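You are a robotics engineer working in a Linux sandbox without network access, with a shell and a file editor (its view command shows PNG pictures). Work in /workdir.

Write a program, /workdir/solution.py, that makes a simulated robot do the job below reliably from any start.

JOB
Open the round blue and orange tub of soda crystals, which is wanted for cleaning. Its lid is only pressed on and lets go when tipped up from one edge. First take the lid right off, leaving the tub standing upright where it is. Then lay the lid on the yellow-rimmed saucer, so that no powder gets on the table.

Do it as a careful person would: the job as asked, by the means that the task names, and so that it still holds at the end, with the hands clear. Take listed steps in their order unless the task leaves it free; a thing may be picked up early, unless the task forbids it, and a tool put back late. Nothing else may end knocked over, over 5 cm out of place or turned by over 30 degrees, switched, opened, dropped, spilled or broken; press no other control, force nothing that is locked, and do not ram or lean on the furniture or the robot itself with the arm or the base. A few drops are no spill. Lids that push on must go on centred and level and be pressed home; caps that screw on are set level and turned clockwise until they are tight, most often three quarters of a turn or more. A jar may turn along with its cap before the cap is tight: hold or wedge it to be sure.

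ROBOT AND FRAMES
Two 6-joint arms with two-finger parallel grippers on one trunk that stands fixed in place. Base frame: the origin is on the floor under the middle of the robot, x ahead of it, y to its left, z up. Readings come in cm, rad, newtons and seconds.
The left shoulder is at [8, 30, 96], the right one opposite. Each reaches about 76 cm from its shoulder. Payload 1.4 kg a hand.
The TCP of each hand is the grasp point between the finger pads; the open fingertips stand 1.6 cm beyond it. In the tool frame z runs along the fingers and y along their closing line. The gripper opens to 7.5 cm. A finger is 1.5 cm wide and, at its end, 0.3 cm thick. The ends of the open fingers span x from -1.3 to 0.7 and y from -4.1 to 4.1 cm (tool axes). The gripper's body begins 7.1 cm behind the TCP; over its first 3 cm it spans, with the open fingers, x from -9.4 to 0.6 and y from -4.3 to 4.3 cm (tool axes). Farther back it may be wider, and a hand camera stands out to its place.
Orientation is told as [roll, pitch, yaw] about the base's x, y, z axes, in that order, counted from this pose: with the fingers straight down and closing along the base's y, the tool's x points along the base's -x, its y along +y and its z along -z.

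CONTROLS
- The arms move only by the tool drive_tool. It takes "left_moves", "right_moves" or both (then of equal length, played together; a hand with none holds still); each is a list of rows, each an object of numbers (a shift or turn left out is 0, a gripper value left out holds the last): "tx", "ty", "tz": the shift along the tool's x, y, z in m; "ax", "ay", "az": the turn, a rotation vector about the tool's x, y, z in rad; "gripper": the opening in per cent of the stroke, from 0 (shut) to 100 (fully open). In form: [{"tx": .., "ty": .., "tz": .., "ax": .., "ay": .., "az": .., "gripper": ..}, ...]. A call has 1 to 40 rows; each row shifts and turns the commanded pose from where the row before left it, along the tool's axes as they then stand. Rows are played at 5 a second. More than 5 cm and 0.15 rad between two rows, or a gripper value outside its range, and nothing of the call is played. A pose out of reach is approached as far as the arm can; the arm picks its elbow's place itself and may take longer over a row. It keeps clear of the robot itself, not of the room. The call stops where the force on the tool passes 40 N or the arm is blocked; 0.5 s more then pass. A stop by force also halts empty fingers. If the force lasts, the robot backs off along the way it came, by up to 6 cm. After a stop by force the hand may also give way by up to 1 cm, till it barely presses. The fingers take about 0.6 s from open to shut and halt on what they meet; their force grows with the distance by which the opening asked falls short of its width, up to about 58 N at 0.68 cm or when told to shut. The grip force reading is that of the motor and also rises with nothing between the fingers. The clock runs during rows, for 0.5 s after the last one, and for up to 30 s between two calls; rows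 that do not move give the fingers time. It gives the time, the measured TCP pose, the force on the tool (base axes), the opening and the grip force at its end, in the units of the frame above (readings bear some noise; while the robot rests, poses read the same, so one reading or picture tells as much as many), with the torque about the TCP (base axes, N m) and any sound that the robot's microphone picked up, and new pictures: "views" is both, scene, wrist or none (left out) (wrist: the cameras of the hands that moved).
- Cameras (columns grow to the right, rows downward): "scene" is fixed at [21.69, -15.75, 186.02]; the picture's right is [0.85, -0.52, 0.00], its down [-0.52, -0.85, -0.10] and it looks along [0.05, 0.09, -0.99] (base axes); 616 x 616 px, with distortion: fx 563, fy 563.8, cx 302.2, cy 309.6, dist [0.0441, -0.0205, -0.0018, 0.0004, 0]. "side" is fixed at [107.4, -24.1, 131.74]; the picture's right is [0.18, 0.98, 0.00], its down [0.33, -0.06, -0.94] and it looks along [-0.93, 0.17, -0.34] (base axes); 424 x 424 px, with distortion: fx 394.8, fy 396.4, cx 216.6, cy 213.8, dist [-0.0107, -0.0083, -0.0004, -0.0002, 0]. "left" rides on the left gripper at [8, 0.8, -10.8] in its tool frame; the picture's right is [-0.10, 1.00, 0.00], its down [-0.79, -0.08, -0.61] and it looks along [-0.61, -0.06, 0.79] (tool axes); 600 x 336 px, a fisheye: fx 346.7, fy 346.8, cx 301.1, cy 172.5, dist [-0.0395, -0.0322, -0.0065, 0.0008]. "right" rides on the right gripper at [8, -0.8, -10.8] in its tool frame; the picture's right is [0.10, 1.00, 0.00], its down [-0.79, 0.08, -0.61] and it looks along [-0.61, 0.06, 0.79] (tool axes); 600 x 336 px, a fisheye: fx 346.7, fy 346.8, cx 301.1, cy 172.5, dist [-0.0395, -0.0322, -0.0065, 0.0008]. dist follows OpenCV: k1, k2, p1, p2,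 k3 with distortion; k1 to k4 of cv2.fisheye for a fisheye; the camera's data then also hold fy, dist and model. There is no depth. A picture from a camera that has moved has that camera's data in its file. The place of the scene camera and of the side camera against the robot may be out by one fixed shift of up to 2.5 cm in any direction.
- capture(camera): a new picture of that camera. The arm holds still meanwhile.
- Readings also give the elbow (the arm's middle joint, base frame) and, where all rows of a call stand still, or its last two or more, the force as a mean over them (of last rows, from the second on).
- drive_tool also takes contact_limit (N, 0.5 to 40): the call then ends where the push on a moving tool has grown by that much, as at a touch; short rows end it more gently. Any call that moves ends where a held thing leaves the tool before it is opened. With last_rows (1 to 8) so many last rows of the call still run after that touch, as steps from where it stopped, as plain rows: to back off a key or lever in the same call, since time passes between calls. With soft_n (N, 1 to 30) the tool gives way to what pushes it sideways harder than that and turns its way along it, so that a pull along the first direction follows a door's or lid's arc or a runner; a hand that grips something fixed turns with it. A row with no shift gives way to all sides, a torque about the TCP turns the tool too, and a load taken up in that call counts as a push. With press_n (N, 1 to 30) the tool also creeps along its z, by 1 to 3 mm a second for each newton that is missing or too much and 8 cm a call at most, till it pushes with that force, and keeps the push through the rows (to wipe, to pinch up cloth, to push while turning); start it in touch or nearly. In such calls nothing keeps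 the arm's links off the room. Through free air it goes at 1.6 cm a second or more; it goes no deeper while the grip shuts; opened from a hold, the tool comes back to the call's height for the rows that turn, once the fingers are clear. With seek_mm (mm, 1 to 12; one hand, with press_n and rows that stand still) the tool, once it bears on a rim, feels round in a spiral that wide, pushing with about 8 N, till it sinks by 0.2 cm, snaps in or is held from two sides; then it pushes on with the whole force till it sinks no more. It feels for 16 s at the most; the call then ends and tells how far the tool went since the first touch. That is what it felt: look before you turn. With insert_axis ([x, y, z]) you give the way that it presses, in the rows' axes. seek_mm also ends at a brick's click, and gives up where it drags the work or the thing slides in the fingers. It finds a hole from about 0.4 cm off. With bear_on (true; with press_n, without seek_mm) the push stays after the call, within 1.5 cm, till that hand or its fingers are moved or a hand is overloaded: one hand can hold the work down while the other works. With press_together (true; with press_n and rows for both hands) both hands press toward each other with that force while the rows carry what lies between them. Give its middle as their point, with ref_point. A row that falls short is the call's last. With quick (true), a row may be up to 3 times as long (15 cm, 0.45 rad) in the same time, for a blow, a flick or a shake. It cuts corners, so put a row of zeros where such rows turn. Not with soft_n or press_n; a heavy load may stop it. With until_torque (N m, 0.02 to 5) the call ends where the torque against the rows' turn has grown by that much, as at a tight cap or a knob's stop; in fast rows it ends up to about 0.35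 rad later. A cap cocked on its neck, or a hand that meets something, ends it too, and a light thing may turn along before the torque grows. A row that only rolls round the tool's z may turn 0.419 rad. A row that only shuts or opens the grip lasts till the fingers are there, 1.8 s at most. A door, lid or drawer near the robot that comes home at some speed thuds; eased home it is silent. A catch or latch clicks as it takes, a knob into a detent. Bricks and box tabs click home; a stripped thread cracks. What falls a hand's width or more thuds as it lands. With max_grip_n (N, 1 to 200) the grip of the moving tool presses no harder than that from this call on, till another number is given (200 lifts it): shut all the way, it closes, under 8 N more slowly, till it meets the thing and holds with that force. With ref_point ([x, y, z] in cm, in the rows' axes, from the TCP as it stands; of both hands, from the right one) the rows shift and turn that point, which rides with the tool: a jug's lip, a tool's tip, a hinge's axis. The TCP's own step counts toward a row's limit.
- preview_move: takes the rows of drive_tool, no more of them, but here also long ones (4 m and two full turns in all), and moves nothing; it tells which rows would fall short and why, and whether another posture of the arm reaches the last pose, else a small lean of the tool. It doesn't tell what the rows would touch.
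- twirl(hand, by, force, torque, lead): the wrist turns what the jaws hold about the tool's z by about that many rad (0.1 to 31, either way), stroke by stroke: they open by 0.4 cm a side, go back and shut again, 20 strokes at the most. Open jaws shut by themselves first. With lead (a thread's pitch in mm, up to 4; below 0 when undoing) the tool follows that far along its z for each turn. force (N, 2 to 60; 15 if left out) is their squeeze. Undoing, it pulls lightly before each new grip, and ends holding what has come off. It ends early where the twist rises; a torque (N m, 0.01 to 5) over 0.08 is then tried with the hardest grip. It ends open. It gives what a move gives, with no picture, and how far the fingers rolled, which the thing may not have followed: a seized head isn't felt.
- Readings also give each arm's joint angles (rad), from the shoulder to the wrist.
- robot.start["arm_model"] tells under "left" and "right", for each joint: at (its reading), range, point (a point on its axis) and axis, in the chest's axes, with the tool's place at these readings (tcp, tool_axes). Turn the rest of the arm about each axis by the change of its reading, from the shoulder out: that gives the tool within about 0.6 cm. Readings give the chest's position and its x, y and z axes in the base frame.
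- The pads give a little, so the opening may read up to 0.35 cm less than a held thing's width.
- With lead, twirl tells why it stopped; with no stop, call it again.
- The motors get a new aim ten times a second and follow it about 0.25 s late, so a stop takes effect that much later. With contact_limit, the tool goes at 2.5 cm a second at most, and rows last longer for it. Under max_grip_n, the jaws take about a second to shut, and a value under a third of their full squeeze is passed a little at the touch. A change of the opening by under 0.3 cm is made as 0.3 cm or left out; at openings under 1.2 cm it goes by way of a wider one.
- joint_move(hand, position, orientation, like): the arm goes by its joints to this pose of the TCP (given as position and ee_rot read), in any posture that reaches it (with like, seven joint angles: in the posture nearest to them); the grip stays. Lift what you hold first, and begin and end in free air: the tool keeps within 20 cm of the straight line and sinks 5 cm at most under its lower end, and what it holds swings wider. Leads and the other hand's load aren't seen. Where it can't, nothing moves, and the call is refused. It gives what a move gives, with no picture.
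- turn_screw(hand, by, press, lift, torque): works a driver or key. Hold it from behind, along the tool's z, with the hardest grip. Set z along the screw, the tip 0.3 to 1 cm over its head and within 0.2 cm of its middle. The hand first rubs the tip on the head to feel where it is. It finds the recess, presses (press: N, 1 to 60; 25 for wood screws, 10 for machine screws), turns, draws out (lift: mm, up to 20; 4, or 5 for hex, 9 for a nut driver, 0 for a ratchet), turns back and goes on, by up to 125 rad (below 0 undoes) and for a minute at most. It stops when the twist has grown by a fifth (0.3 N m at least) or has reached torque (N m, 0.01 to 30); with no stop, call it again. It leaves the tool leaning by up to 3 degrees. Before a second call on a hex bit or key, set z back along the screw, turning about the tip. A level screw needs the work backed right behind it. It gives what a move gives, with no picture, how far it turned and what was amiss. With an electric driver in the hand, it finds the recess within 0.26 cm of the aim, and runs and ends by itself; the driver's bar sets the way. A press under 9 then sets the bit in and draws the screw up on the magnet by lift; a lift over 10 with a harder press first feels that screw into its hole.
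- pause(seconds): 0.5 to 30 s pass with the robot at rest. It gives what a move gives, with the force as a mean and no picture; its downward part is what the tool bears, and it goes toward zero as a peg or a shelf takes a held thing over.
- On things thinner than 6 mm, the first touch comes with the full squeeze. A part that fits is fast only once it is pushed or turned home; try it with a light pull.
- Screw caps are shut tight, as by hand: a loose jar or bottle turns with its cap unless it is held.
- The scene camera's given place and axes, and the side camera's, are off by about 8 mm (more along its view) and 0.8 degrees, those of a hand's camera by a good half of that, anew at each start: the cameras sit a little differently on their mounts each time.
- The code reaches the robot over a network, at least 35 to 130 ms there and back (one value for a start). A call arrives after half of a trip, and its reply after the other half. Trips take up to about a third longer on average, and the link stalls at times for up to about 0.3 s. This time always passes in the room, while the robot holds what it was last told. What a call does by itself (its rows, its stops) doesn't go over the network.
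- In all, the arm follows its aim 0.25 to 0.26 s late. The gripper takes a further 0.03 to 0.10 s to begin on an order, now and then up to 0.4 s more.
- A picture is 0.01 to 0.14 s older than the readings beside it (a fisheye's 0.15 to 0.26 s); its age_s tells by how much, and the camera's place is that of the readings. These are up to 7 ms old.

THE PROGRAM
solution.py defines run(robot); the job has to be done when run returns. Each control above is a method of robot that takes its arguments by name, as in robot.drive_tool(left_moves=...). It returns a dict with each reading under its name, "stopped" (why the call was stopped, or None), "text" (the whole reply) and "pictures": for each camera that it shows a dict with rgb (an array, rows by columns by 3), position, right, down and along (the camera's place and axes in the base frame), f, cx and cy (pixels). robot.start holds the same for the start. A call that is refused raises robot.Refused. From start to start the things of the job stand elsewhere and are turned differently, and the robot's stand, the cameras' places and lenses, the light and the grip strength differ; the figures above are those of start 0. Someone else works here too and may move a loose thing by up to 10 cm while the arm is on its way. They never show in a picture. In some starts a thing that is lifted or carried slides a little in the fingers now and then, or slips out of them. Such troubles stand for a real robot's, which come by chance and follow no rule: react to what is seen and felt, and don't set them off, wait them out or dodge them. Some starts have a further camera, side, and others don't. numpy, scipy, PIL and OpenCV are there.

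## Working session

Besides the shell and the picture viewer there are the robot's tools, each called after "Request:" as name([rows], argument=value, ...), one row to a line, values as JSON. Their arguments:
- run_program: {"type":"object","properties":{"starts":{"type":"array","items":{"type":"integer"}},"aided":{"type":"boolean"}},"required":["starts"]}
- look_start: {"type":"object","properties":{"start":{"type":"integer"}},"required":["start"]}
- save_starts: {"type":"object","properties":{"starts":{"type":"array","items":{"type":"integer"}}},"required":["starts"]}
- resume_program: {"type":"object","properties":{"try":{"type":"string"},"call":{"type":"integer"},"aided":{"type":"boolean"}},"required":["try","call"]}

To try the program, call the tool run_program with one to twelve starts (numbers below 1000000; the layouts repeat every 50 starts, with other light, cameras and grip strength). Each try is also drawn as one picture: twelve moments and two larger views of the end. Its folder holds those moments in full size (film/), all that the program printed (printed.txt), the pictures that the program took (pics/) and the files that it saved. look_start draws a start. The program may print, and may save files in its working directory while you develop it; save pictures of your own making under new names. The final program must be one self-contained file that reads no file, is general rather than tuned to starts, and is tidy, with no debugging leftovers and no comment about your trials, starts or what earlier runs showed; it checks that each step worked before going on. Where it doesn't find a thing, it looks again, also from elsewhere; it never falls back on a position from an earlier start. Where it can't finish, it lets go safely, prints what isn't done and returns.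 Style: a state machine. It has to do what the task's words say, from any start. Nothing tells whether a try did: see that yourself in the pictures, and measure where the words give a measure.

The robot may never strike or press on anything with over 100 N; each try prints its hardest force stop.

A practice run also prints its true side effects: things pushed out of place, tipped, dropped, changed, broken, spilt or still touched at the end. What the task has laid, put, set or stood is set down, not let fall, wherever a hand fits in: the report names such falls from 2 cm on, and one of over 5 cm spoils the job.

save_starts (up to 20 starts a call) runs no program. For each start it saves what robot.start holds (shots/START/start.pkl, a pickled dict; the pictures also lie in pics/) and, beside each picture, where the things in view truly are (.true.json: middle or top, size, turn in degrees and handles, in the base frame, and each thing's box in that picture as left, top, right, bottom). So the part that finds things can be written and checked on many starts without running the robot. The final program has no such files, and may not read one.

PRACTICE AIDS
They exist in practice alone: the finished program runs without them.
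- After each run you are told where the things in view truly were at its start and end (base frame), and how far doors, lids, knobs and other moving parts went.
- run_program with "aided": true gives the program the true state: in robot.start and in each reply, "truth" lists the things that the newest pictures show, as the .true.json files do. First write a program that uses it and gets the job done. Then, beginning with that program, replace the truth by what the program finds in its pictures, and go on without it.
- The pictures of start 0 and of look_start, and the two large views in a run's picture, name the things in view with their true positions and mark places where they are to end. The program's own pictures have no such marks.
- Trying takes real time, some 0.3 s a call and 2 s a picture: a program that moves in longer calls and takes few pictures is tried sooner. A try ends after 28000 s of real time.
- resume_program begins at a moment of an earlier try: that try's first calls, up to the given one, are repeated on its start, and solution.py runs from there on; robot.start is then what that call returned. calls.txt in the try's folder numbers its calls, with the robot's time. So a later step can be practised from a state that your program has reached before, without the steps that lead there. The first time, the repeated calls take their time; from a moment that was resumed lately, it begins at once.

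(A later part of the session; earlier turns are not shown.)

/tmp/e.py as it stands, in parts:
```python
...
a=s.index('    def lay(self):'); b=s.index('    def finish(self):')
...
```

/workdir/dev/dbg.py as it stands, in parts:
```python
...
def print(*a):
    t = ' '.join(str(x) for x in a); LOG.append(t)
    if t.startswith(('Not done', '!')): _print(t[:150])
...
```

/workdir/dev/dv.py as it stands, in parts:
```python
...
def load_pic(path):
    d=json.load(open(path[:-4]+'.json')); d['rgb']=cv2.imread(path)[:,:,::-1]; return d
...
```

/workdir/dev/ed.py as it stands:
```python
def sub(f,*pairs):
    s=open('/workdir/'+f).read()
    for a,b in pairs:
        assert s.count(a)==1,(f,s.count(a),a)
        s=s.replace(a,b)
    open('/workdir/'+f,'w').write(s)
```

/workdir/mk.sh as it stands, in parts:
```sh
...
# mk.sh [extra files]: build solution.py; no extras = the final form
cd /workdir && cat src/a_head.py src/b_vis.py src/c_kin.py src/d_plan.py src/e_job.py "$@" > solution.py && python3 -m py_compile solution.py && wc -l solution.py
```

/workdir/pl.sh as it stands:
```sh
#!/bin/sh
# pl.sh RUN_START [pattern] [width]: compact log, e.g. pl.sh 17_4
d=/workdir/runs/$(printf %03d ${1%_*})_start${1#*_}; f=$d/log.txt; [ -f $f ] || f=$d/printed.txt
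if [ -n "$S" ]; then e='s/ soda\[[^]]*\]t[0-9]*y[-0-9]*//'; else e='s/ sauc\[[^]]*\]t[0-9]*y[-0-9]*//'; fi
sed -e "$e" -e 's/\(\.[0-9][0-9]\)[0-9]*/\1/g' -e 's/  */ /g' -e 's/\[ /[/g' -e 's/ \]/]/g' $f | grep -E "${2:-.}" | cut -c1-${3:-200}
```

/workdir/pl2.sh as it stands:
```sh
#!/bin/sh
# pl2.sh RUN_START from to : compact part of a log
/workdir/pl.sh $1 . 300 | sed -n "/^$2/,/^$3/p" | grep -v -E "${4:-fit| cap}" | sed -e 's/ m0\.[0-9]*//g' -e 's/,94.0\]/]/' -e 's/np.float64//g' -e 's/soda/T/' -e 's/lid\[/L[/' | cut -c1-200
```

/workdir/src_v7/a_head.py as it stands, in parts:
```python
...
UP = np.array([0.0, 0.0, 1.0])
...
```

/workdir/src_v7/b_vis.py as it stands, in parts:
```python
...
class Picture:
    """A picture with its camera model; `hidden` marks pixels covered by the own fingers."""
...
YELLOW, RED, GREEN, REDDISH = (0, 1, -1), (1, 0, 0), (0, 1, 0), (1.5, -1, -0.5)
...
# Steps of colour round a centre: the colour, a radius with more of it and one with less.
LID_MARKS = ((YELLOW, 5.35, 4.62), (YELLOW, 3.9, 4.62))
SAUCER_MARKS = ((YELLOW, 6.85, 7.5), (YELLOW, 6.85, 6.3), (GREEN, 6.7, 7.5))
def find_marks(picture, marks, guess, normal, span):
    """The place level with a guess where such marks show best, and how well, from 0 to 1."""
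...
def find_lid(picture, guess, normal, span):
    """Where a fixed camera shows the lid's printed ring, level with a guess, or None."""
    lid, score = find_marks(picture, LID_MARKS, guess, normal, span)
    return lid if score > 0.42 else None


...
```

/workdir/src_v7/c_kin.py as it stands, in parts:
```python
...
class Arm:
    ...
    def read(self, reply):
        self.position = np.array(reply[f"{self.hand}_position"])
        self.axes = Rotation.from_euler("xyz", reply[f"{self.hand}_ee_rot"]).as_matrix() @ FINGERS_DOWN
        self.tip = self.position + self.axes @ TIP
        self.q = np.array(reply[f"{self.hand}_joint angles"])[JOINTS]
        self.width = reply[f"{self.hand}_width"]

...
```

Request:
run_program(starts=[2,3,52,53,21,121,6,100,104,108,124,1], aided=true)

```text
start 2: the program ran to its end; ended at 119 s after 75 calls; force stops 0; side effects: none; picture: runs/046_start2/film.png
truly, at the start (base frame, cm): soda crystals tub middle [67.5, -23.2, 94.0], turned -27.0 degrees; lid middle [67.5, -23.2, 99.2], turned -27.0 degrees; saucer middle [58.6, -0.1, 89.5], turned 140.0 degrees; round stool seat middle [14.0, -61.0, 64.3], turned to -0.0 degrees (shut -1350.0, open 4050.0)
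truly, at the end (base frame, cm): soda crystals tub middle [68.3, -23.4, 94.0], turned -29.0 degrees; lid middle [58.3, -0.6, 90.8], turned 19.0 degrees; saucer middle [59.4, 0.1, 89.5], turned 140.0 degrees
truly, parts that move: round stool seat turns from -1350 (shut) to 4050 (open) degrees: -0 at the start, -0 to -0 on the way, -0 at the end
! pry: stopped in row 1 (left hand): the arm was blocked (hand on s
! lid off 1.3 z90.8 t6 n75

start 3: the program ran to its end; ended at 129 s after 82 calls; force stops 0; side effects: none; picture: runs/046_start3/film.png
truly, at the start (base frame, cm): soda crystals tub middle [68.9, -20.8, 94.0], turned -126.0 degrees; lid middle [68.9, -20.8, 99.2], turned -126.0 degrees; saucer middle [64.4, -1.7, 89.5], turned -156.0 degrees; round stool seat middle [14.0, -61.0, 64.3], turned to -0.0 degrees (shut -1350.0, open 4050.0)
truly, at the end (base frame, cm): soda crystals tub middle [69.7, -21.4, 94.0], turned -129.0 degrees; lid middle [63.4, -0.4, 90.8], turned -114.0 degrees; saucer middle [64.4, -1.6, 89.5], turned -154.0 degrees
truly, parts that move: round stool seat turns from -1350 (shut) to 4050 (open) degrees: -0 at the start, -0 to -0 on the way, -0 at the end
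! Q6+ lid off 1.6 z90.8 t7 n82

start 52: the program ran to its end; ended at 232 s after 154 calls; force stops 0; side effects: none; picture: runs/046_start52/film.png
truly, at the start (base frame, cm): soda crystals tub middle [67.5, -23.2, 94.0], turned -27.0 degrees; lid middle [67.5, -23.2, 99.2], turned -27.0 degrees; saucer middle [58.6, -0.1, 89.5], turned 140.0 degrees; round stool seat middle [14.0, -61.0, 64.3], turned to -0.0 degrees (shut -1350.0, open 4050.0)
truly, at the end (base frame, cm): soda crystals tub middle [69.1, -23.5, 94.0], turned -30.0 degrees; lid middle [59.7, 0.5, 90.7], turned 19.0 degrees; saucer middle [58.9, 0.0, 89.5], turned 139.0 degrees
truly, parts that move: round stool seat turns from -1350 (shut) to 4050 (open) degrees: -0 at the start, -0 to -0 on the way, -0 at the end
! pry: stopped in row 2 (left hand): the arm was blocked (hand on s
! pry: stopped in row 2 (left hand): the arm was blocked (hand on s
! pry: stopped in row 1 (left hand): the arm was blocked (hand on s
! lid off 0.9 z90.7 t4 n154

start 53: the program ran to its end; ended at 160 s after 137 calls; force stops 0; side effects: none; picture: runs/046_start53/film.png
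truly, at the start (base frame, cm): soda crystals tub middle [68.9, -20.8, 94.0], turned -126.0 degrees; lid middle [68.9, -20.8, 99.2], turned -126.0 degrees; saucer middle [64.4, -1.7, 89.5], turned -156.0 degrees; round stool seat middle [14.0, -61.0, 64.3], turned to -0.0 degrees (shut -1350.0, open 4050.0)
truly, at the end (base frame, cm): soda crystals tub middle [70.4, -21.4, 94.0], turned -124.0 degrees; lid middle [70.4, -21.4, 99.2], turned -124.0 degrees; saucer middle [64.4, -1.7, 89.5], turned -156.0 degrees
truly, parts that move: round stool seat turns from -1350 (shut) to 4050 (open) degrees: -0 at the start, -0 to -0 on the way, -0 at the end
! unclamp: the lid does not let go
! sight_tub: the hands cannot get at the tub from two sides
! sight_tub: the hands cannot get at the tub from two sides
! sight_tub: the hands cannot get at the tub from two sides
! sight_tub: the hands cannot get at the tub from two sides
! sight_tub: the hands cannot get at the tub from two sides
! sight_tub: the hands cannot get at the tub from two sides
! sight_tub: the hands cannot get at the tub from two sides
Not done: take the lid off the tub and lay it on the saucer (the hands cannot get at the tub from two sides).
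! Q3- Q7- Q10- lid off 20.6 z99.2 t0 n137

start 21: the program ran to its end; ended at 129 s after 81 calls; force stops 0; side effects: none; picture: runs/046_start21/film.png
truly, at the start (base frame, cm): soda crystals tub middle [72.1, -10.9, 94.0], turned -17.0 degrees; lid middle [72.1, -10.9, 99.2], turned -17.0 degrees; saucer middle [54.4, -0.5, 89.5], turned -26.0 degrees; ramekin middle [80.0, -40.4, 90.9], turned -90.0 degrees; round stool seat middle [24.0, -61.0, 64.3], turned to -0.0 degrees (shut -1350.0, open 4050.0)
truly, at the end (base frame, cm): soda crystals tub middle [72.4, -11.2, 94.0], turned -19.0 degrees; lid middle [53.5, 0.6, 90.7], turned -47.0 degrees; saucer middle [54.2, -0.5, 89.5], turned -30.0 degrees
truly, parts that move: round stool seat turns from -1350 (shut) to 4050 (open) degrees: -0 at the start, -0 to -0 on the way, -0 at the end
! Q11+ lid off 1.3 z90.7 t6 n81

start 121: the program ran to its end; ended at 117 s after 79 calls; force stops 0; side effects: none; picture: runs/046_start121/film.png
truly, at the start (base frame, cm): soda crystals tub middle [72.1, -10.9, 94.0], turned -17.0 degrees; lid middle [72.1, -10.9, 99.2], turned -17.0 degrees; saucer middle [54.4, -0.5, 89.5], turned -26.0 degrees; ramekin middle [80.0, -40.4, 90.9], turned -90.0 degrees; round stool seat middle [24.0, -61.0, 64.3], turned to -0.0 degrees (shut -1350.0, open 4050.0)
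truly, at the end (base frame, cm): soda crystals tub middle [72.7, -11.2, 94.0], turned -21.0 degrees; lid middle [55.7, -0.7, 90.7], turned 3.0 degrees; saucer middle [54.7, -0.5, 89.5], turned -27.0 degrees
truly, parts that move: round stool seat turns from -1350 (shut) to 4050 (open) degrees: -0 at the start, -0 to -0 on the way, -0 at the end
! Q10+ lid off 1.0 z90.7 t4 n79

start 6: the program ran to its end; ended at 127 s after 81 calls; force stops 0; side effects: none; picture: runs/046_start6/film.png
truly, at the start (base frame, cm): soda crystals tub middle [67.5, 12.7, 94.0], turned 80.0 degrees; lid middle [67.5, 12.7, 99.2], turned 80.0 degrees; saucer middle [67.7, -16.4, 89.5], turned 178.0 degrees; patterned cushion middle [45.0, 51.8, 81.5]; backed stool seat middle [51.6, 45.3, 68.7], turned to -0.0 degrees (shut -1350.0, open 4050.0)
truly, at the end (base frame, cm): soda crystals tub middle [68.0, 13.1, 94.0], turned 80.0 degrees; lid middle [67.3, -17.2, 90.8], turned 82.0 degrees; saucer middle [68.0, -16.3, 89.5], turned 179.0 degrees; patterned cushion middle [45.0, 51.8, 81.5]
truly, parts that move: backed stool seat turns from -1350 (shut) to 4050 (open) degrees: -0 at the start, -0 to -0 on the way, -0 at the end
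! Q12+ lid off 1.1 z90.8 t6 n81

start 100: the program ran to its end; ended at 120 s after 79 calls; force stops 0; side effects: none; picture: runs/046_start100/film.png
truly, at the start (base frame, cm): soda crystals tub middle [42.8, -0.7, 94.0], turned -33.0 degrees; lid middle [42.8, -0.7, 99.2], turned -33.0 degrees; saucer middle [39.6, 17.7, 89.5], turned 117.0 degrees; monitor power button middle [40.8, -76.6, 103.6], slid to -0.0 (shut 0.0, open 0.2); round stool seat middle [9.0, -51.0, 64.3], turned to -0.0 degrees (shut -1350.0, open 4050.0); ramekin middle [65.0, -31.8, 90.9], turned -90.0 degrees
truly, at the end (base frame, cm): soda crystals tub middle [43.1, -0.3, 94.0], turned -31.0 degrees; lid middle [40.7, 18.3, 90.7], turned -68.0 degrees; saucer middle [39.9, 17.9, 89.5], turned 113.0 degrees; ramekin middle [65.0, -31.8, 90.9], turned -90.0 degrees
truly, parts that move: monitor power button slides from 0 (shut) to 2 (open) mm: -0 at the start, -0 to -0 on the way, -0 at the end; round stool seat turns from -1350 (shut) to 4050 (open) degrees: -0 at the start, -0 to -0 on the way, -0 at the end
! Q12+ lid off 0.9 z90.7 t5 n79

start 104: the program ran to its end; ended at 122 s after 81 calls; force stops 0; side effects: none; picture: runs/046_start104/film.png
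truly, at the start (base frame, cm): soda crystals tub middle [36.4, -20.1, 94.0], turned 156.0 degrees; lid middle [36.4, -20.1, 99.2], turned 156.0 degrees; saucer middle [44.0, -3.9, 89.5], turned -93.0 degrees; ramekin middle [53.8, -42.0, 90.9], turned -90.0 degrees; monitor power button middle [40.8, -81.6, 103.6], slid to -0.0 (shut 0.0, open 0.2); round stool seat middle [9.0, -56.0, 64.3], turned to -0.0 degrees (shut -1350.0, open 4050.0)
truly, at the end (base frame, cm): soda crystals tub middle [36.6, -20.7, 94.0], turned 153.0 degrees; lid middle [43.1, -3.0, 90.8], turned 163.0 degrees; saucer middle [43.9, -4.1, 89.5], turned -98.0 degrees; ramekin middle [53.8, -42.0, 90.9], turned -90.0 degrees
truly, parts that move: monitor power button slides from 0 (shut) to 2 (open) mm: -0 at the start, -0 to -0 on the way, -0 at the end; round stool seat turns from -1350 (shut) to 4050 (open) degrees: -0 at the start, -0 to -0 on the way, -0 at the end
! Q12+ lid off 1.4 z90.8 t7 n81

start 108: the program ran to its end; ended at 125 s after 77 calls; force stops 0; side effects: none; picture: runs/046_start108/film.png
truly, at the start (base frame, cm): soda crystals tub middle [52.5, -17.9, 94.0], turned -50.0 degrees; lid middle [52.5, -17.9, 99.2], turned -50.0 degrees; saucer middle [38.8, 21.9, 89.5], turned -80.0 degrees; monitor power button middle [40.8, -76.6, 103.6], slid to -0.0 (shut 0.0, open 0.2); round stool seat middle [9.0, -51.0, 64.3], turned to -0.0 degrees (shut -1350.0, open 4050.0)
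truly, at the end (base frame, cm): soda crystals tub middle [53.3, -17.6, 94.0], turned -52.0 degrees; lid middle [38.4, 21.4, 90.8], turned -29.0 degrees; saucer middle [39.2, 22.5, 89.5], turned -81.0 degrees; monitor power button middle [40.8, -76.6, 103.6], slid to -0.0 (shut 0.0, open 0.2); ramekin middle [65.0, -32.8, 90.9], turned -90.0 degrees
truly, parts that move: monitor power button slides from 0 (shut) to 2 (open) mm: -0 at the start, -0 to -0 on the way, -0 at the end; round stool seat turns from -1350 (shut) to 4050 (open) degrees: -0 at the start, -0 to -0 on the way, -0 at the end
! Q12+ lid off 1.4 z90.8 t7 n77

start 124: the program ran to its end; ended at 123 s after 84 calls; force stops 0; side effects: none; picture: runs/046_start124/film.png
truly, at the start (base frame, cm): soda crystals tub middle [38.2, -17.1, 94.0], turned 178.0 degrees; lid middle [38.2, -17.1, 99.2], turned 178.0 degrees; saucer middle [52.4, 11.8, 89.5], turned -11.0 degrees; ramekin middle [58.2, -42.0, 90.9], turned -90.0 degrees; monitor power button middle [40.8, -81.6, 103.6], slid to -0.0 (shut 0.0, open 0.2); round stool seat middle [9.0, -56.0, 64.3], turned to -0.0 degrees (shut -1350.0, open 4050.0)
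truly, at the end (base frame, cm): soda crystals tub middle [38.5, -17.7, 94.0], turned 176.0 degrees; lid middle [51.7, 12.9, 90.8], turned -163.0 degrees; saucer middle [52.4, 11.7, 89.5], turned -13.0 degrees; ramekin middle [58.2, -42.0, 90.9], turned -90.0 degrees
truly, parts that move: monitor power button slides from 0 (shut) to 2 (open) mm: -0 at the start, -0 to -0 on the way, -0 at the end; round stool seat turns from -1350 (shut) to 4050 (open) degrees: -0 at the start, -0 to -0 on the way, -0 at the end
Not done: lay the lid on the saucer (the lid shows neither on the saucer nor on the tub).
! Q12+ lid off 1.4 z90.8 t8 n84

start 1: the program ran to its end; ended at 127 s after 83 calls; force stops 0; side effects: none; picture: runs/046_start1/film.png
truly, at the start (base frame, cm): soda crystals tub middle [47.8, -18.1, 94.0], turned 87.0 degrees; lid middle [47.8, -18.1, 99.2], turned 87.0 degrees; saucer middle [40.7, 16.2, 89.5], turned 47.0 degrees; ramekin middle [53.0, -42.0, 90.9], turned -90.0 degrees; monitor power button middle [40.8, -81.6, 103.6], slid to -0.0 (shut 0.0, open 0.2); round stool seat middle [9.0, -56.0, 64.3], turned to -0.0 degrees (shut -1350.0, open 4050.0)
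truly, at the end (base frame, cm): soda crystals tub middle [48.4, -18.1, 94.0], turned 85.0 degrees; lid middle [40.3, 15.0, 90.7], turned 131.0 degrees; saucer middle [40.7, 16.2, 89.5], turned 48.0 degrees; ramekin middle [53.0, -42.0, 90.9], turned -90.0 degrees; monitor power button middle [40.8, -81.6, 103.6], slid to -0.0 (shut 0.0, open 0.2)
truly, parts that move: monitor power button slides from 0 (shut) to 2 (open) mm: -0 at the start, -0 to -0 on the way, -0 at the end; round stool seat turns from -1350 (shut) to 4050 (open) degrees: -0 at the start, -0 to -0 on the way, -0 at the end
! Q12+ lid off 1.3 z90.7 t5 n83
```

```bash
cd /workdir && ./pl2.sh 46_53 survey recover | cut -c1-220 | head -90
```

```text
survey
 #1 t4 | l [33.62 29.98 106.83] e[-0.16 0.04 -0.16] w7.51 F[2 -1 3] | r [33.44 -29.92 107.32] e[-0.35 0.01 0.32] w7.51 F[-4 0 -5] T[68.9,-20.8]t0y-126 L[68.9,-20.8,99.2]t0y-126
 discs [(array([73. , -21.8]), 6.25, 1.43, 95), (array([64., 0.]), 6.75, 1.34, 11)]
sight_tub
 PLAN [70.36 -20.1 100.03] [65.77 -0.36 90.83] left in -90 hd -60 dip -2 s0.98 off[0. 0. 0.] | right in 52 hd 52 dip 32 s0.00 off[0. 0. 0.] [(5.2), (1.1)]
 #5 t13 | l [66.87 -9.58 109.77] e[0.01 0.42 0.25] w7.51 F[-3 2 0] | r [60.54 -27.5 106.82] e[-0.16 0.21 0.29] w7.51 F[-11 1 -6] T[68.9,-20.8]t0y-126 L[68.9,-20.8,99.2]t0y-126
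 locate [69.72 -21.5 98.73]
 locate [69.59 -20.65 99.06]
 PLAN [70.36 -20.1 100.03] [65.77 -0.36 90.83] left in -90 hd -60 dip -2 s0.98 off[-0.64 -1.4 -1.3] | right in 52 hd 52 dip 32 s0.00 off[-0.76 -0.56 -0.97] [(6.6), (1.0)]
 #8 t19 | l [66.15 -11.2 108.86] e[-0.06 0.2 0.62] w0.33 F[-5 4 0] | r [59.92 -28.12 106.49] e[-0.04 0.16 0.92] w7.51 F[-2 1 1] T[68.9,-20.8]t0y-126 L[68.9,-20.8,99.2]t0y-126
 locate [69.79 -21.37 98.69]
 locate [69.61 -20.65 99.05]
 #11 t23 | l [70.12 -12.98 95.97] e[-0.3 -0.06 0.35] w0.33 F[-7 4 3] | r [65.15 -25.91 94.91] e[-0.48 0.15 0.17] w7.51 F[-4 2 -1] T[68.9,-20.8]t0y-126 L[68.9,-20.8,99.2]t0y-126
clamp
 locate [69.91 -21.24 99.14]
 #13 t24 | l [70.43 -13.55 96.23] e[-0.02 0.3 0.74] w0.33 F[-7 4 2] T[68.9,-20.8]t0y-126 L[68.9,-20.8,99.2]t0y-126
 #14 t25 | l [70.38 -13.73 96.19] e[0.07 0.28 -0.58] w0.33 F[6 -4 -2] T[68.9,-20.8]t0y-126 L[68.9,-20.8,99.2]t0y-126
 #15 t26 | l [70.47 -13.6 96.64] e[-0.01 0.07 -1.59] w0.33 F[0 0 -2] T[68.9,-20.8]t0y-126 L[68.9,-20.8,99.2]t0y-126
 locate [69.4 -20.62 99.51]
 #17 t28 | r [65.53 -25.44 95.35] e[-0.29 -0.2 0.48] w7.51 F[-13 3 -2] T[68.9,-20.8]t0y-126 L[68.9,-20.8,99.2]t0y-126
 #18 t29 | r [65.53 -25.26 95.27] e[-0.06 -0.21 0.39] w7.51 F[-6 1 -2] T[68.9,-20.8]t0y-126 L[68.9,-20.8,99.2]t0y-126
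 #19 t30 | r [65.7 -25.44 95.5] e[-0.18 0.02 -1.18] w7.51 F[0 0 -2] T[68.9,-20.8]t0y-126 L[68.9,-20.8,99.2]t0y-126
 locate [69.36 -20.47 99.58]
 #21 t33 | l [70.4 -14.72 97.42] e[0.04 0.14 1.02] w0.33 F[-7 3 2] | r [66.13 -24.43 96.18] e[-0.18 -0.06 0.6] w7.51 F[-3 0 1] T[68.9,-20.8]t0y-126 L[68.9,-20.8,99.2]t0y-126
 #22 t34 | l [70.43 -14.44 96.7] e[-0.07 -0.01 1.35] w0.33 F[2 -1 1] | r [66.05 -24.49 95.53] e[-0.06 0.01 0.52] w7.51 F[-5 0 0] T[68.9,-20.8]t0y-126 L[68.9,-20.8,99.2]t0y-126
 #23 t35 | r [66.03 -24.49 95.36] e[-0.14 -0.08 0.47] w7.51 F[1 0 1] T[68.9,-20.8]t0y-126 L[68.9,-20.8,99.2]t0y-126
 #24 t36 | r [66.16 -24.44 95.96] e[-0.21 0.03 -0.54] w7.51 F[0 0 -1] T[68.9,-20.8]t0y-126 L[68.9,-20.8,99.2]t0y-126
 #25 t38 | l [70.51 -15.42 96.44] e[0.2 0.33 1.03] w0.33 F[2 -1 1] | r [66.64 -23.86 96.01] e[-0.1 -0.28 0.69] w7.51 F[1 -2 2] T[68.9,-20.8]t0y-126 L[68.9,-20.8,99.2]t0y-126
 #26 t38 | l [70.53 -15.66 96.47] e[1.63 1.91 1.03] w0.33 F[6 -2 -1] m-0.01 | r [66.45 -23.71 95.06] e[0.28 -1.95 0.15] w7.51 F[-4 -4 -1] T[69.0,-20.8]t0y-126 L[69.0,-20.8,99.2]t0y-126
 SQUEEZE 3.0 [(array([1., -4., 0.]), 0.89), (array([-0., 3., -0.]), 0.38)]
pry
 #27 t40 | l [70.45 -15.57 96.49] e[1.53 2.01 -0.74] w0.89 F[-8 7 0] T[69.0,-20.8]t0y-126 L[69.0,-20.8,99.2]t0y-126
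 #29 t41 | l [70.43 -15.53 96.23] e[1.5 2.05 -0.99] w3.48 F[0 2 -1] T[69.1,-20.8]t0y-126 L[69.1,-20.8,99.2]t0y-126
 lid_gap -2.22e-16
 #31 t42 | l [70.46 -15.58 96.03] e[1.53 2. -1.18] w4.00 F[-1 5 0] T[69.1,-20.8]t0y-126 L[69.1,-20.8,99.2]t0y-126
 lid_gap -2.22e-16
 #33 t44 | l [70.36 -15.77 94.73] e[1.45 1.8 -0.68] w0.37 F[2 2 -1] T[69.2,-20.8]t0y-127 L[69.2,-20.8,99.2]t0y-127
 POPPED False 3.0
unclamp
 #34 t45 | l [70.45 -15.57 94.56] e[0.13 0.18 -0.82] w0.37 F[-3 2 -1] | r [66.69 -23.89 95.16] e[-0.05 -0.29 -0.14] w7.51 F[-4 1 -1] T[69.2,-20.8]t0y-127 L[69.2,-20.8,99.2]t0y-127
 #35 t47 | l [70.65 -15.4 96.35] e[0.14 0.08 -1.92] w0.37 F[0 -1 -1] m-0.01 | r [66.8 -24.15 95.28] e[0.07 -0.09 -1.17] w7.51 F[4 0 0] T[69.3,-20.9]t0y-127 L[69.3,-20.9,99.2]t0y-127
 #36 t48 | l [70.47 -15.51 96.55] e[0.36 0.41 -1.83] w0.37 F[4 -3 -2] | r [66.69 -23.99 96.08] e[0.1 -0.45 -1.1] w7.51 F[-4 0 -2] T[69.3,-20.9]t0y-127 L[69.3,-20.9,99.2]t0y-127
 #37 t50 | l [70.2 -12.2 94.9] e[-0.2 0.07 -3.03] w0.37 F[-5 2 -2] | r [64.87 -26.24 95.64] e[-0.03 0.11 -0.83] w7.51 F[8 -1 1] T[69.3,-20.9]t0y-127 L[69.3,-20.9,99.2]t0y-127
clamp
 locate [70.33 -21.36 99.78]
 #39 t51 | l [71.15 -13.68 98.51] e[0.3 0.31 1.45] w0.37 F[-3 2 3] T[69.3,-20.9]t0y-127 L[69.3,-20.9,99.2]t0y-127
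 #40 t52 | l [70.63 -14.07 96.93] e[0.2 0.2 -0.77] w0.37 F[1 0 -1] T[69.3,-20.9]t0y-127 L[69.3,-20.9,99.2]t0y-127
 #41 t53 | l [70.95 -13.75 97.27] e[-0.08 -0.16 -0.65] w0.37 F[-6 2 0] T[69.3,-20.9]t0y-127 L[69.3,-20.9,99.2]t0y-127
 locate [70.32 -21.25 99.17]
 #43 t54 | l [70.81 -13.79 97.29] e[0.09 0.01 -0.17] w0.37 F[4 -3 -1] T[69.3,-20.9]t0y-127 L[69.3,-20.9,99.2]t0y-127
 #44 t56 | l [70.76 -13.83 97.15] e[-0.02 -0.12 0.34] w0.37 F[9 -5 -1] T[69.3,-20.9]t0y-127 L[69.3,-20.9,99.2]t0y-127
 locate [70.16 -21.41 99.1]
 #46 t57 | l [70.62 -13.8 95.94] e[0.08 0.19 -1.02] w0.37 F[-2 1 0] T[69.3,-20.9]t0y-127 L[69.3,-20.9,99.2]t0y-127
 #47 t58 | l [70.65 -13.87 96.11] e[0.05 0.15 -0.77] w0.37 F[-1 1 -1] T[69.3,-20.9]t0y-127 L[69.3,-20.9,99.2]t0y-127
 #48 t59 | l [70.76 -13.8 96.46] e[0.02 0.07 -1.63] w0.37 F[-3 2 -2] T[69.3,-20.9]t0y-127 L[69.3,-20.9,99.2]t0y-127
 locate [69.76 -20.67 99.57]
 #50 t61 | r [66. -25.54 96.51] e[-0.03 -0.29 0.97] w7.51 F[-2 0 2] T[69.3,-20.9]t0y-127 L[69.3,-20.9,99.2]t0y-127
 #51 t62 | r [66.07 -25.21 95.35] e[-0.27 -0.08 0.29] w7.51 F[-7 1 -2] T[69.3,-20.9]t0y-127 L[69.3,-20.9,99.2]t0y-127
 #52 t63 | r [66.01 -25.47 95.46] e[-0.09 0.1 -0.87] w7.51 F[-1 2 -1] T[69.3,-20.9]t0y-127 L[69.3,-20.9,99.2]t0y-127
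 #53 t64 | r [66.23 -25.27 96.3] e[0.02 -0. -0.51] w7.51 F[0 0 0] T[69.3,-20.9]t0y-127 L[69.3,-20.9,99.2]t0y-127
 #54 t65 | l [70.69 -14.71 97.12] e[0.07 0.23 0.99] w0.37 F[-4 4 1] | r [66.47 -24.51 96.11] e[-0.09 -0.06 0.78] w7.51 F[-5 0 0] T[69.3,-20.9]t0y-127 L[69.3,-20.9,99.2]t0y-127
 #55 t66 | l [70.73 -14.74 96.55] e[0.1 0.18 0.79] w0.37 F[-6 4 1] | r [66.54 -24.82 95.94] e[-0.22 0.06 0.86] w7.51 F[-4 1 0] T[69.3,-20.9]t0y-127 L[69.3,-20.9,99.2]t0y-127
 #56 t68 | l [70.73 -15.44 97.05] e[0.28 0.3 1.08] w0.37 F[1 0 0] m-0.02 | r [67.15 -24.03 95.47] e[-0.05 -0.27 0.58] w7.51 F[-7 0 -1] T[69.3,-20.9]t0y-127 L[69.3,-20.9,99.2]t0y-127
 #57 t68 | l [70.39 -15.66 96.48] e[1.35 1.92 0.5] w0.37 F[-9 9 1] | r [66.94 -23.77 94.88] e[0.15 -1.91 -0.22] w7.51 F[-9 -1 -2] T[69.3,-20.8]t0y-127 L[69.3,-20.8,99.2]t0y-127
 #58 t69 | l [70.38 -15.88 96.23] e[2.8 3.47 0.22] w0.37 F[-5 9 2] m-0.01 | r [66.82 -23.64 94.36] e[0.49 -3.63 -0.97] w7.51 F[3 -7 -1] T[69.5,-20.9]t0y-127 L[69.5,-20.9,99.2]t0y-127
 #59 t70 | l [70.35 -15.88 96.3] e[3.14 3.89 0.26] w0.37 F[2 6 0] m-0.01 | r [66.95 -23.62 94.64] e[0.74 -4.07 -0.74] w7.51 F[1 -6 1] T[69.5,-20.9]t0y-127 L[69.5,-20.9,99.2]t0y-127
 SQUEEZE 6.75 [(array([-2., -5., -1.]), 1.09), (array([-1., 6., 2.]), 0.5)]
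pry
 #60 t71 | l [70.29 -15.82 96.65] e[3.09 3.94 -2.58] w0.96 F[1 6 -3] T[69.5,-20.9]t0y-126 L[69.5,-20.9,99.2]t0y-126
 #62 t73 | l [70.27 -15.83 96.72] e[3.07 3.93 -2.51] w3.63 F[-2 7 -2] T[69.6,-20.9,94.1]t2y-125 L[69.6,-21.1,99.4]t2y-125
 lid_gap -2.22e-16
 #64 t74 | l [70.21 -15.75 96.66] e[3.01 4.01 -2.57] w4.14 F[3 5 -2] T[69.6,-20.9,94.1]t2y-125 L[69.6,-21.1,99.3]t2y-125
 lid_gap -2.22e-16
 #66 t75 | l [70.26 -15.81 97.62] e[3.05 3.96 1.55] w0.44 F[1 6 1] T[69.6,-20.9]t0y-124 L[69.6,-20.9,99.2]t0y-124
 POPPED False 6.75
unclamp
 #67 t77 | l [70.48 -15.52 95.93] e[0.02 0.22 -0.02] w0.44 F[2 -1 0] | r [67.19 -24.11 94.67] e[-0.02 -0.33 -0.19] w7.51 F[10 -2 2] T[69.7,-21.0]t0y-125 L[69.7,-21.0,99.2]t0y-125
 #68 t79 | l [70.66 -15.37 95.97] e[0.07 0. -0.36] w0.44 F[-1 0 0] m-0.00 | r [67.12 -24.27 95.52] e[0.05 -0.04 -1.4] w7.51 F[2 0 -2] T[69.7,-21.0]t0y-125 L[69.7,-21.0,99.2]t0y-125
 #69 t80 | l [70.47 -15.6 96.25] e[0.25 0.21 -1.3] w0.44 F[0 0 0] m-0.00 T[69.7,-21.0]t0y-125 L[69.7,-21.0,99.2]t0y-125
 #70 t82 | l [70.51 -15.4 96.7] e[-0.07 -0.05 -1.35] w0.44 F[-3 1 -2] T[69.7,-21.0]t0y-125 L[69.7,-21.0,99.2]t0y-125
 #71 t83 | l [70.55 -12.51 95.38] e[-0.11 -0.12 -1.91] w0.44 F[1 0 -2] | r [64.99 -26.42 95.38] e[-0.22 0.06 -1.51] w7.51 F[-4 2 -5] T[69.7,-21.0]t0y-125 L[69.7,-21.0,99.2]t0y-125
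clamp
 locate [70.66 -21.41 99.28]
 #73 t84 | l [71.41 -13.62 98.12] e[0.31 0.46 1.83] w0.44 F[6 -3 1] T[69.7,-21.0]t0y-125 L[69.7,-21.0,99.2]t0y-125
 #74 t85 | l [71.12 -13.97 96.67] e[0.3 0.39 1.09] w0.44 F[-4 2 2] T[69.7,-21.0]t0y-125 L[69.7,-21.0,99.2]t0y-125
 locate [70.46 -21.76 99.15]
 locate [70.23 -20.77 99.6]
 #77 t88 | r [66.61 -25.54 96.92] e[0.01 -0.24 1.39] w7.51 F[1 -1 2] T[69.7,-21.0]t0y-125 L[69.7,-21.0,99.2]t0y-125
 #78 t88 | r [66.44 -25.63 95.44] e[-0.12 -0.2 0.94] w7.51 F[1 0 1] T[69.7,-21.0]t0y-125 L[69.7,-21.0,99.2]t0y-125
 #79 t90 | r [66.39 -25.5 95.49] e[-0.06 -0.23 0.4] w7.51 F[-8 1 -2] T[69.7,-21.0]t0y-125 L[69.7,-21.0,99.2]t0y-125
```

```bash
cd /workdir && ./pl.sh 46_124 . 200 | sed -n '/^carry/,$p' | grep -v fit | cut -c1-180; cat show.py | head -30
```

```text
carry
 #58 t95 | l [50.85 13.66 107.09] e[0.21 -0.11 -0.45] w0.75 F[4 0 -1] m0.27 soda[38.5,-17.7,94.0]t0y176 lid[52.0,10.9,106.4]t2y-165
 #59 t96 | l [50.55 13.74 103.24] e[0.06 -0.09 0.37] w0.75 F[-1 -1 2] m0.26 soda[38.5,-17.7,94.0]t0y176 lid[51.7,11.0,102.7]t2y-166
 #60 cap left soda[38.5,-17.7,94.0]t0y176 lid[51.7,11.0,102.7]t2y-166
 locate [51.9 12.22 90.36]
 #61 t98 | l [50.86 14.03 99.25] e[0.11 -0.08 0.5] w0.75 F[-1 -2 2] m0.26 soda[38.5,-17.7,94.0]t0y176 lid[52.0,11.3,98.7]t3y-165
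 #62 cap left soda[38.5,-17.7,94.0]t0y176 lid[52.0,11.3,98.7]t3y-165
 locate [51.84 12.21 90.4]
 #63 t99 | l [50.91 13.93 96.52] e[0.19 0.07 0.62] w0.75 F[1 0 2] m0.26 soda[38.5,-17.7,94.0]t0y176 lid[52.1,11.3,95.9]t4y-165
line_up
 #64 t101 | l [50.88 13.97 94.55] e[-0.09 0.22 -0.59] w0.75 F[-1 0 -2] m0.32 soda[38.5,-17.7,94.0]t0y176 lid[51.9,11.6,93.2]t17y-165
 #65 cap scene soda[38.5,-17.7,94.0]t0y176 lid[51.9,11.6,93.2]t17y-165
 marks [51.52 12.3 93.29] 0.7
 marks [52.32 12.7 89.09] 0.51
 stray [-0.8 -0.4 0.] true [-0.5 -0.2 3.7]
 #66 t102 | l [51.78 13.8 94.35] e[-0.13 0.14 0.17] w0.75 F[-7 0 2] m0.32 soda[38.5,-17.7,94.0]t0y176 lid[52.7,11.4,93.1]t17y-165
 #67 cap scene soda[38.5,-17.7,94.0]t0y176 lid[52.7,11.4,93.1]t17y-165
 marks [52.32 12.1 93.29] 0.71
 marks [52.32 12.7 89.09] 0.47
 stray [-0. -0.6 0.] true [0.3 -0.4 3.6]
lay
 #68 t105 | l [51.94 13.95 93.61] e[0.29 -0.09 1.33] w0.75 F[-1 0 4] m0.31 soda[38.5,-17.7,94.0]t0y176 lid[52.9,11.4,92.4]t16y-165
release
 #69 t106 | l [51.82 14. 92.99] e[0.18 -0.03 0.73] w3.55 F[-2 0 2] m0.31 soda[38.5,-17.7,94.0]t0y176 lid[52.7,11.7,91.4]t7y-165
 #70 t108 | l [51.73 13.77 92.] e[-0.26 0.1 -0.75] w3.55 F[0 -1 -2] m0.55 soda[38.5,-17.7,94.0]t0y176 lid[52.2,11.9,91.5]t12y-164
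 #71 t111 | l [49.6 17.51 92.62] e[0.2 -0.09 -0.34] w3.55 F[4 -1 0] m0.52 soda[38.5,-17.7,94.0]t0y176 lid[51.7,12.9,90.8]t8y-163
check
 #72 t114 | l [33.99 30.22 107.11] e[0.21 0.1 0.1] w3.55 F[4 1 4] m0.18 | r [28.45 -46.38 107.04] e[0.02 0.05 0.01] w7.50 F[-2 0 -1] m0.19 soda[38.5,-17.7,94.0]t0y176 lid[51.7,12.9
 #75 cap scene soda[38.5,-17.7,94.0]t0y176 lid[51.7,12.9,90.8]t8y-163
 marks [35.69 -17.84 98.29] 0.13
 marks [51.72 14.1 89.69] 0.4
 stray None true [-0.7 1.2 1.3]
 #76 cap side soda[38.5,-17.7,94.0]t0y176 lid[51.7,12.9,90.8]t8y-163
 marks [40.29 -16.24 98.29] 0.17
 marks [49.52 10.9 89.69] 0.22
 stray None true [-0.7 1.2 1.3]
 #77 t118 | l [32.64 21.84 106.96] e[0.07 -0.06 -0.05] w3.55 F[0 0 -1] m0.19 | r [22.45 -52.31 107.08] e[-0.12 0.02 0.05] w7.50 F[0 0 2] m0.19 soda[38.5,-17.7,94.0]t0y176 lid[51.7,
 #80 cap scene soda[38.5,-17.7,94.0]t0y176 lid[51.7,12.9,90.8]t8y-163
 marks [35.69 -17.84 98.29] 0.13
 marks [51.72 14.1 89.69] 0.4
 stray None true [-0.7 1.2 1.3]
 #81 cap side soda[38.5,-17.7,94.0]t0y176 lid[51.7,12.9,90.8]t8y-163
 marks [40.29 -16.44 98.29] 0.17
 marks [49.52 11.1 89.69] 0.23
 stray None true [-0.7 1.2 1.3]
finish
 #82 t122 | l [33.82 30.02 106.97] e[0.04 -0.1 -0.04] w3.55 F[-2 0 -3] m0.18 | r [28.33 -46.51 107.01] e[-0.09 -0.08 -0.02] w7.50 F[2 -1 1] m0.19 soda[38.5,-17.7,94.0]t0y176 lid[51
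Not done: lay the lid on the saucer (the lid shows neither on the saucer nor on the tub).
! Q12+ lid off 1.4 z90.8 t8 n84
exec(open('/workdir/dev/dv.py').read())
# show.py RUN [call numbers]: overlays of the fits
F=load_fits(sys.argv[1]); want=[int(a) for a in sys.argv[2:]]; ims={}
sc=1.0 if len({f['n'] for f in F if not want or f['n'] in want})>4 else 1.5
for f in F:
    if want and f['n'] not in want: continue
    p=unpack(f['pic']); o=Seating(*f['seat']).outline if f.get('seat') else Seating().outline if f['outline']=='tub_outline' else globals()[f['outline']]; first=f['n'] not in ims
    ims[f['n']]=im=draw(p,o,*f['fit'][:2],scale=sc,col=(0,255,0) if first else (255,0,255),im=ims.get(f['n']))
    cv2.putText(im,f"#{f['n']} {f['fit'][2]} {f['fit'][3]:.2f}",(5,15 if first else 32),0,0.5,(0,255,255),1)
grid(list(ims.values()),3 if sc==1 else 2)
```

```bash
cd /workdir && ls runs/046_start124/pics | tail -12; python3 - <<'E'
import cv2,glob,numpy as np,json
fs=sorted(glob.glob('runs/046_start124/pics/*scene.png'))
print(fs)
ims=[]
for f in (fs[0],fs[-3],fs[-1]):
    im=cv2.imread(f); ims.append(cv2.resize(im[60:360,200:500],None,fx=1.6,fy=1.6,interpolation=cv2.INTER_CUBIC))
cv2.imwrite('v/a.png',np.hstack(ims))
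E
```

```text
080_scene.json
080_scene.png
082_scene.json
082_scene.png
092_scene.json
092_scene.png
093_side.json
093_side.png
097_scene.json
097_scene.png
098_side.json
098_side.png
['runs/046_start124/pics/000_scene.png', 'runs/046_start124/pics/005_scene.png', 'runs/046_start124/pics/042_scene.png', 'runs/046_start124/pics/080_scene.png', 'runs/046_start124/pics/082_scene.png', 'runs/046_start124/pics/092_scene.png', 'runs/046_start124/pics/097_scene.png']
```

View /workdir/v/a.png

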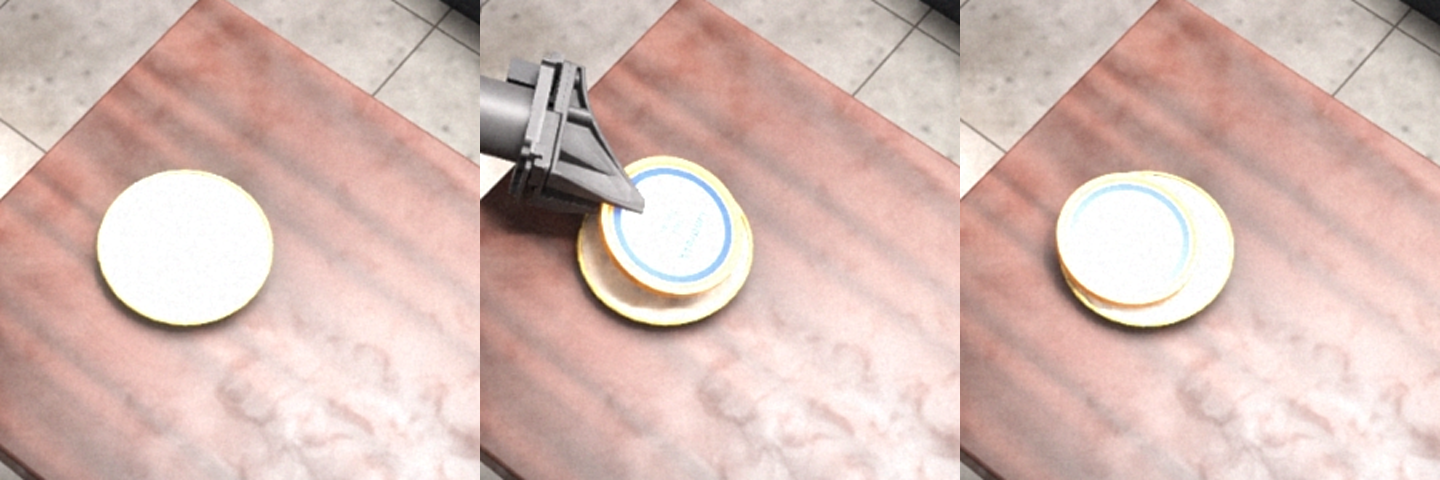

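```bash
cd /workdir && cat dev/dv.py | head -60; ls runs/046_start124/ runs/046_start124/pics | head -40; cat runs/046_start124/pics/092_scene.json | head -c 900; grep -l find_marks dev/*.py
```

```text
import pickle,json,time,glob,sys,os
for f in ('a_head','b_vis','c_kin'): exec(open(f'/workdir/src/{f}.py').read())
np.set_printoptions(precision=2,suppress=True,linewidth=170)
def load_pic(path):
    d=json.load(open(path[:-4]+'.json')); d['rgb']=cv2.imread(path)[:,:,::-1]; return d
def draw(p,outline,top,normal,scale=1.5,col=(0,255,0),im=None):
    if im is None:
        im=p.rgb[:,:,::-1].copy(); im[p.hidden>0]=im[p.hidden>0]*0.7+[60,0,60]
        im=cv2.resize(im.astype(np.uint8),None,fx=scale,fy=scale,interpolation=cv2.INTER_CUBIC)
    for pts,_,_,keep,_ in outline(p.position,top,normal):
        for u in p.project(pts[keep]): cv2.circle(im,tuple(np.round((u+.5)*scale-.5).astype(int)),1,col,-1)
    return im
def grid(ims,n,out='/workdir/v/a.png'):
    H=max(i.shape[0] for i in ims); W=max(i.shape[1] for i in ims)
    ims=[np.pad(i,((0,H-i.shape[0]),(0,W-i.shape[1]),(0,0))) for i in ims]
    while len(ims)%n: ims.append(ims[0]*0)
    cv2.imwrite(out,np.vstack([np.hstack(ims[k:k+n]) for k in range(0,len(ims),n)]))

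def unpack(d):
    p=Picture.__new__(Picture); p.__dict__.update(d); p.rgb=cv2.imdecode(d['rgb'],1).astype(np.float32); p.hidden=cv2.imdecode(d['hidden'],0); p.channels={}; p.darkest=p.rgb.min(2); return p
def load_fits(run):
    a,_,b=str(run).partition("_"); return pickle.load(open(glob.glob(f"/workdir/runs/{int(a):03d}_start{b or chr(42)}/fits.pkl")[0],"rb"))
runs/046_start124/:
calls.txt
film
film.png
fits.pkl
joints.pkl
log.txt
pics
printed.txt
solution.py

runs/046_start124/pics:
000_left.json
000_left.png
000_right.json
000_right.png
000_scene.json
000_scene.png
000_side.json
000_side.png
005_scene.json
005_scene.png
008_left.json
008_left.png
009_right.json
009_right.png
012_left.json
012_left.png
013_right.json
013_right.png
015_left.json
015_left.png
018_right.json
018_right.png
020_right.json
020_right.png
029_left.json
029_left.png
032_left.json
032_left.png
{"position": [10.92, -19.16, 184.45], "right": [0.6362, -0.7715, 0.0], "down": [-0.7146, -0.5893, -0.3769], "along": [0.2908, 0.2398, -0.9262], "f": 831.3, "cx": 302.2, "cy": 309.6, "fy": 832.5, "dist": [0.0441, -0.0205, -0.0018, 0.0004, 0], "model": "radial", "age_s": 0.042}dev/dbg.py
dev/t52.py
```

```bash
cd /workdir && cat dev/t52.py; cat > dev/t65.py <<'E'
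exec(open('/workdir/dev/dv.py').read())
import re
from multiprocessing import Pool
VAR={'old':LID_MARKS,'rim':LID_MARKS+((YELLOW,5.7,4.62),),'rim2':((YELLOW,5.6,4.62),(YELLOW,3.9,4.62),(YELLOW,5.6,6.2))}
def one(d):
    log=open(d+'/log.txt').read()
    m=re.findall(r'lid off ([\d.]+) z([\d.]+)',log)
    if not m or float(m[-1][1])>92 or float(m[-1][0])>3: return
    P=re.findall(r'PLAN \[([^\]]*)\] \[([^\]]*)\]',log)
    tub,sau=(np.array(x.split(),float) for x in P[-1])
    fs=sorted(glob.glob(d+'/pics/*scene.png'))
    a,b=Picture(load_pic(fs[0])),Picture(load_pic(fs[-1]))
    out=[]
    for k,M in VAR.items():
        out.append([find_marks(b,M,sau+.6*UP,UP,8)[1],find_marks(a,M,sau+.6*UP,UP,8)[1],find_marks(a,M,tub,UP,4)[1],find_marks(b,M,tub,UP,4)[1]])
    return d,np.array(out)
ds=[d for d in sorted(glob.glob('runs/0[34]*')) if os.path.exists(d+'/log.txt') and int(d[5:8])>=37]
with Pool(4) as p: R=[r for r in p.map(one,ds) if r]
A=np.array([r[1] for r in R]); print(len(R))
for i,k in enumerate(VAR):
    print(k,'on saucer min',np.sort(A[:,i,0])[:5],'empty max',np.sort(A[:,i,1])[-4:],'on tub min',np.sort(A[:,i,2])[:4],'open tub max',np.sort(A[:,i,3])[-4:])
print([R[j][0] for j in np.argsort(A[:,0,0])[:5]],[R[j][0] for j in np.argsort(-A[:,0,1])[:3]])
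E
nproc; timeout 550 python3 dev/t65.py
```

```text
exec(open('/workdir/dev/dv.py').read())
for tag in ('low','end'):
  for cam in ('scene','side'):
    for d in sorted(glob.glob(f'runs/{sys.argv[1]}/caps.pkl')):
      for c in pickle.load(open(d,'rb')):
        if (c['tag'],c['cam'])!=(tag,cam): continue
        p=unpack(c['pic']); S=c['layout'][1]; T=c['truth']; true=np.array(T['lid']['centre'])-T['saucer']['centre']
        h,n=(0.6,UP) if tag=='end' else (2.2,unit(UP+0.27*heading(c['az'])))
        lid,a=find_marks(p,LID_MARKS,S+h*UP,n,10)
        p.hide(lid+(LID_RADIUS-0.3)*spokes(n,24)-0.3*UP)
        sau,b=find_marks(p,SAUCER_MARKS,lid-h*UP,UP,6)
        p=unpack(c['pic']); _,neg=find_marks(p,LID_MARKS,c['layout'][0],UP,6)
        print(d.split('/')[1][9:].rjust(3),tag,cam,f'{a:.2f} {b:.2f} neg{neg:.2f} err',(lid-sau-true)[:2].round(1),'moved',(sau-S)[:2].round(1),f'h{true[2]+0.35-1:.1f}')
2
78
old on saucer min [0.07 0.1  0.11 0.12 0.12] empty max [0.15 0.15 0.15 0.15] on tub min [0.06 0.07 0.22 0.3 ] open tub max [0.9  0.91 0.91 0.92]
rim on saucer min [0.08 0.11 0.16 0.16 0.17] empty max [0.2  0.2  0.21 0.22] on tub min [0.05 0.07 0.23 0.4 ] open tub max [0.91 0.92 0.92 0.93]
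rim2 on saucer min [0.05 0.08 0.11 0.11 0.12] empty max [0.15 0.15 0.15 0.15] on tub min [0.06 0.06 0.14 0.38] open tub max [0.89 0.9  0.9  0.9 ]
['runs/039_start66', 'runs/038_start12', 'runs/039_start69', 'runs/038_start5', 'runs/037_start8'] ['runs/040_start21', 'runs/041_start21', 'runs/043_start21']
```

```bash
cd /workdir && sed -i "s/int(d\[5:8\])>=37/int(d[5:8])>=41/; s#fs\[0\])),Picture#fs[1])),Picture#" dev/t65.py && timeout 550 python3 dev/t65.py
```

```text
39
old on saucer min [0.4  0.41 0.51 0.58 0.59] empty max [0.14 0.14 0.15 0.15] on tub min [0.22 0.34 0.34 0.35] open tub max [0.25 0.28 0.28 0.29]
rim on saucer min [0.49 0.52 0.61 0.66 0.66] empty max [0.2  0.2  0.2  0.21] on tub min [0.24 0.4  0.45 0.48] open tub max [0.29 0.32 0.32 0.33]
rim2 on saucer min [0.38 0.45 0.55 0.56 0.59] empty max [0.14 0.14 0.14 0.14] on tub min [0.15 0.38 0.44 0.45] open tub max [0.16 0.16 0.16 0.17]
['runs/046_start124', 'runs/041_start16', 'runs/043_start30', 'runs/046_start21', 'runs/041_start21'] ['runs/042_start56', 'runs/041_start61', 'runs/043_start24']
```

```bash
cd /workdir && python3 - <<'E'
exec(open('/workdir/dev/ed.py').read())
sub('src/b_vis.py',
("LID_MARKS = ((YELLOW, 5.35, 4.62), (YELLOW, 3.9, 4.62))","LID_MARKS = ((YELLOW, 5.6, 4.62), (YELLOW, 5.6, 6.2), (YELLOW, 3.9, 4.62))"),
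("return lid if score > 0.42 else None","return lid if score > 0.28 else None"),
("Where a fixed camera shows the lid's printed ring,","Where a fixed camera shows the lid's rim and printed ring,"))
E
./mk.sh dev/dbg.py
```

```text
1466 solution.py
```

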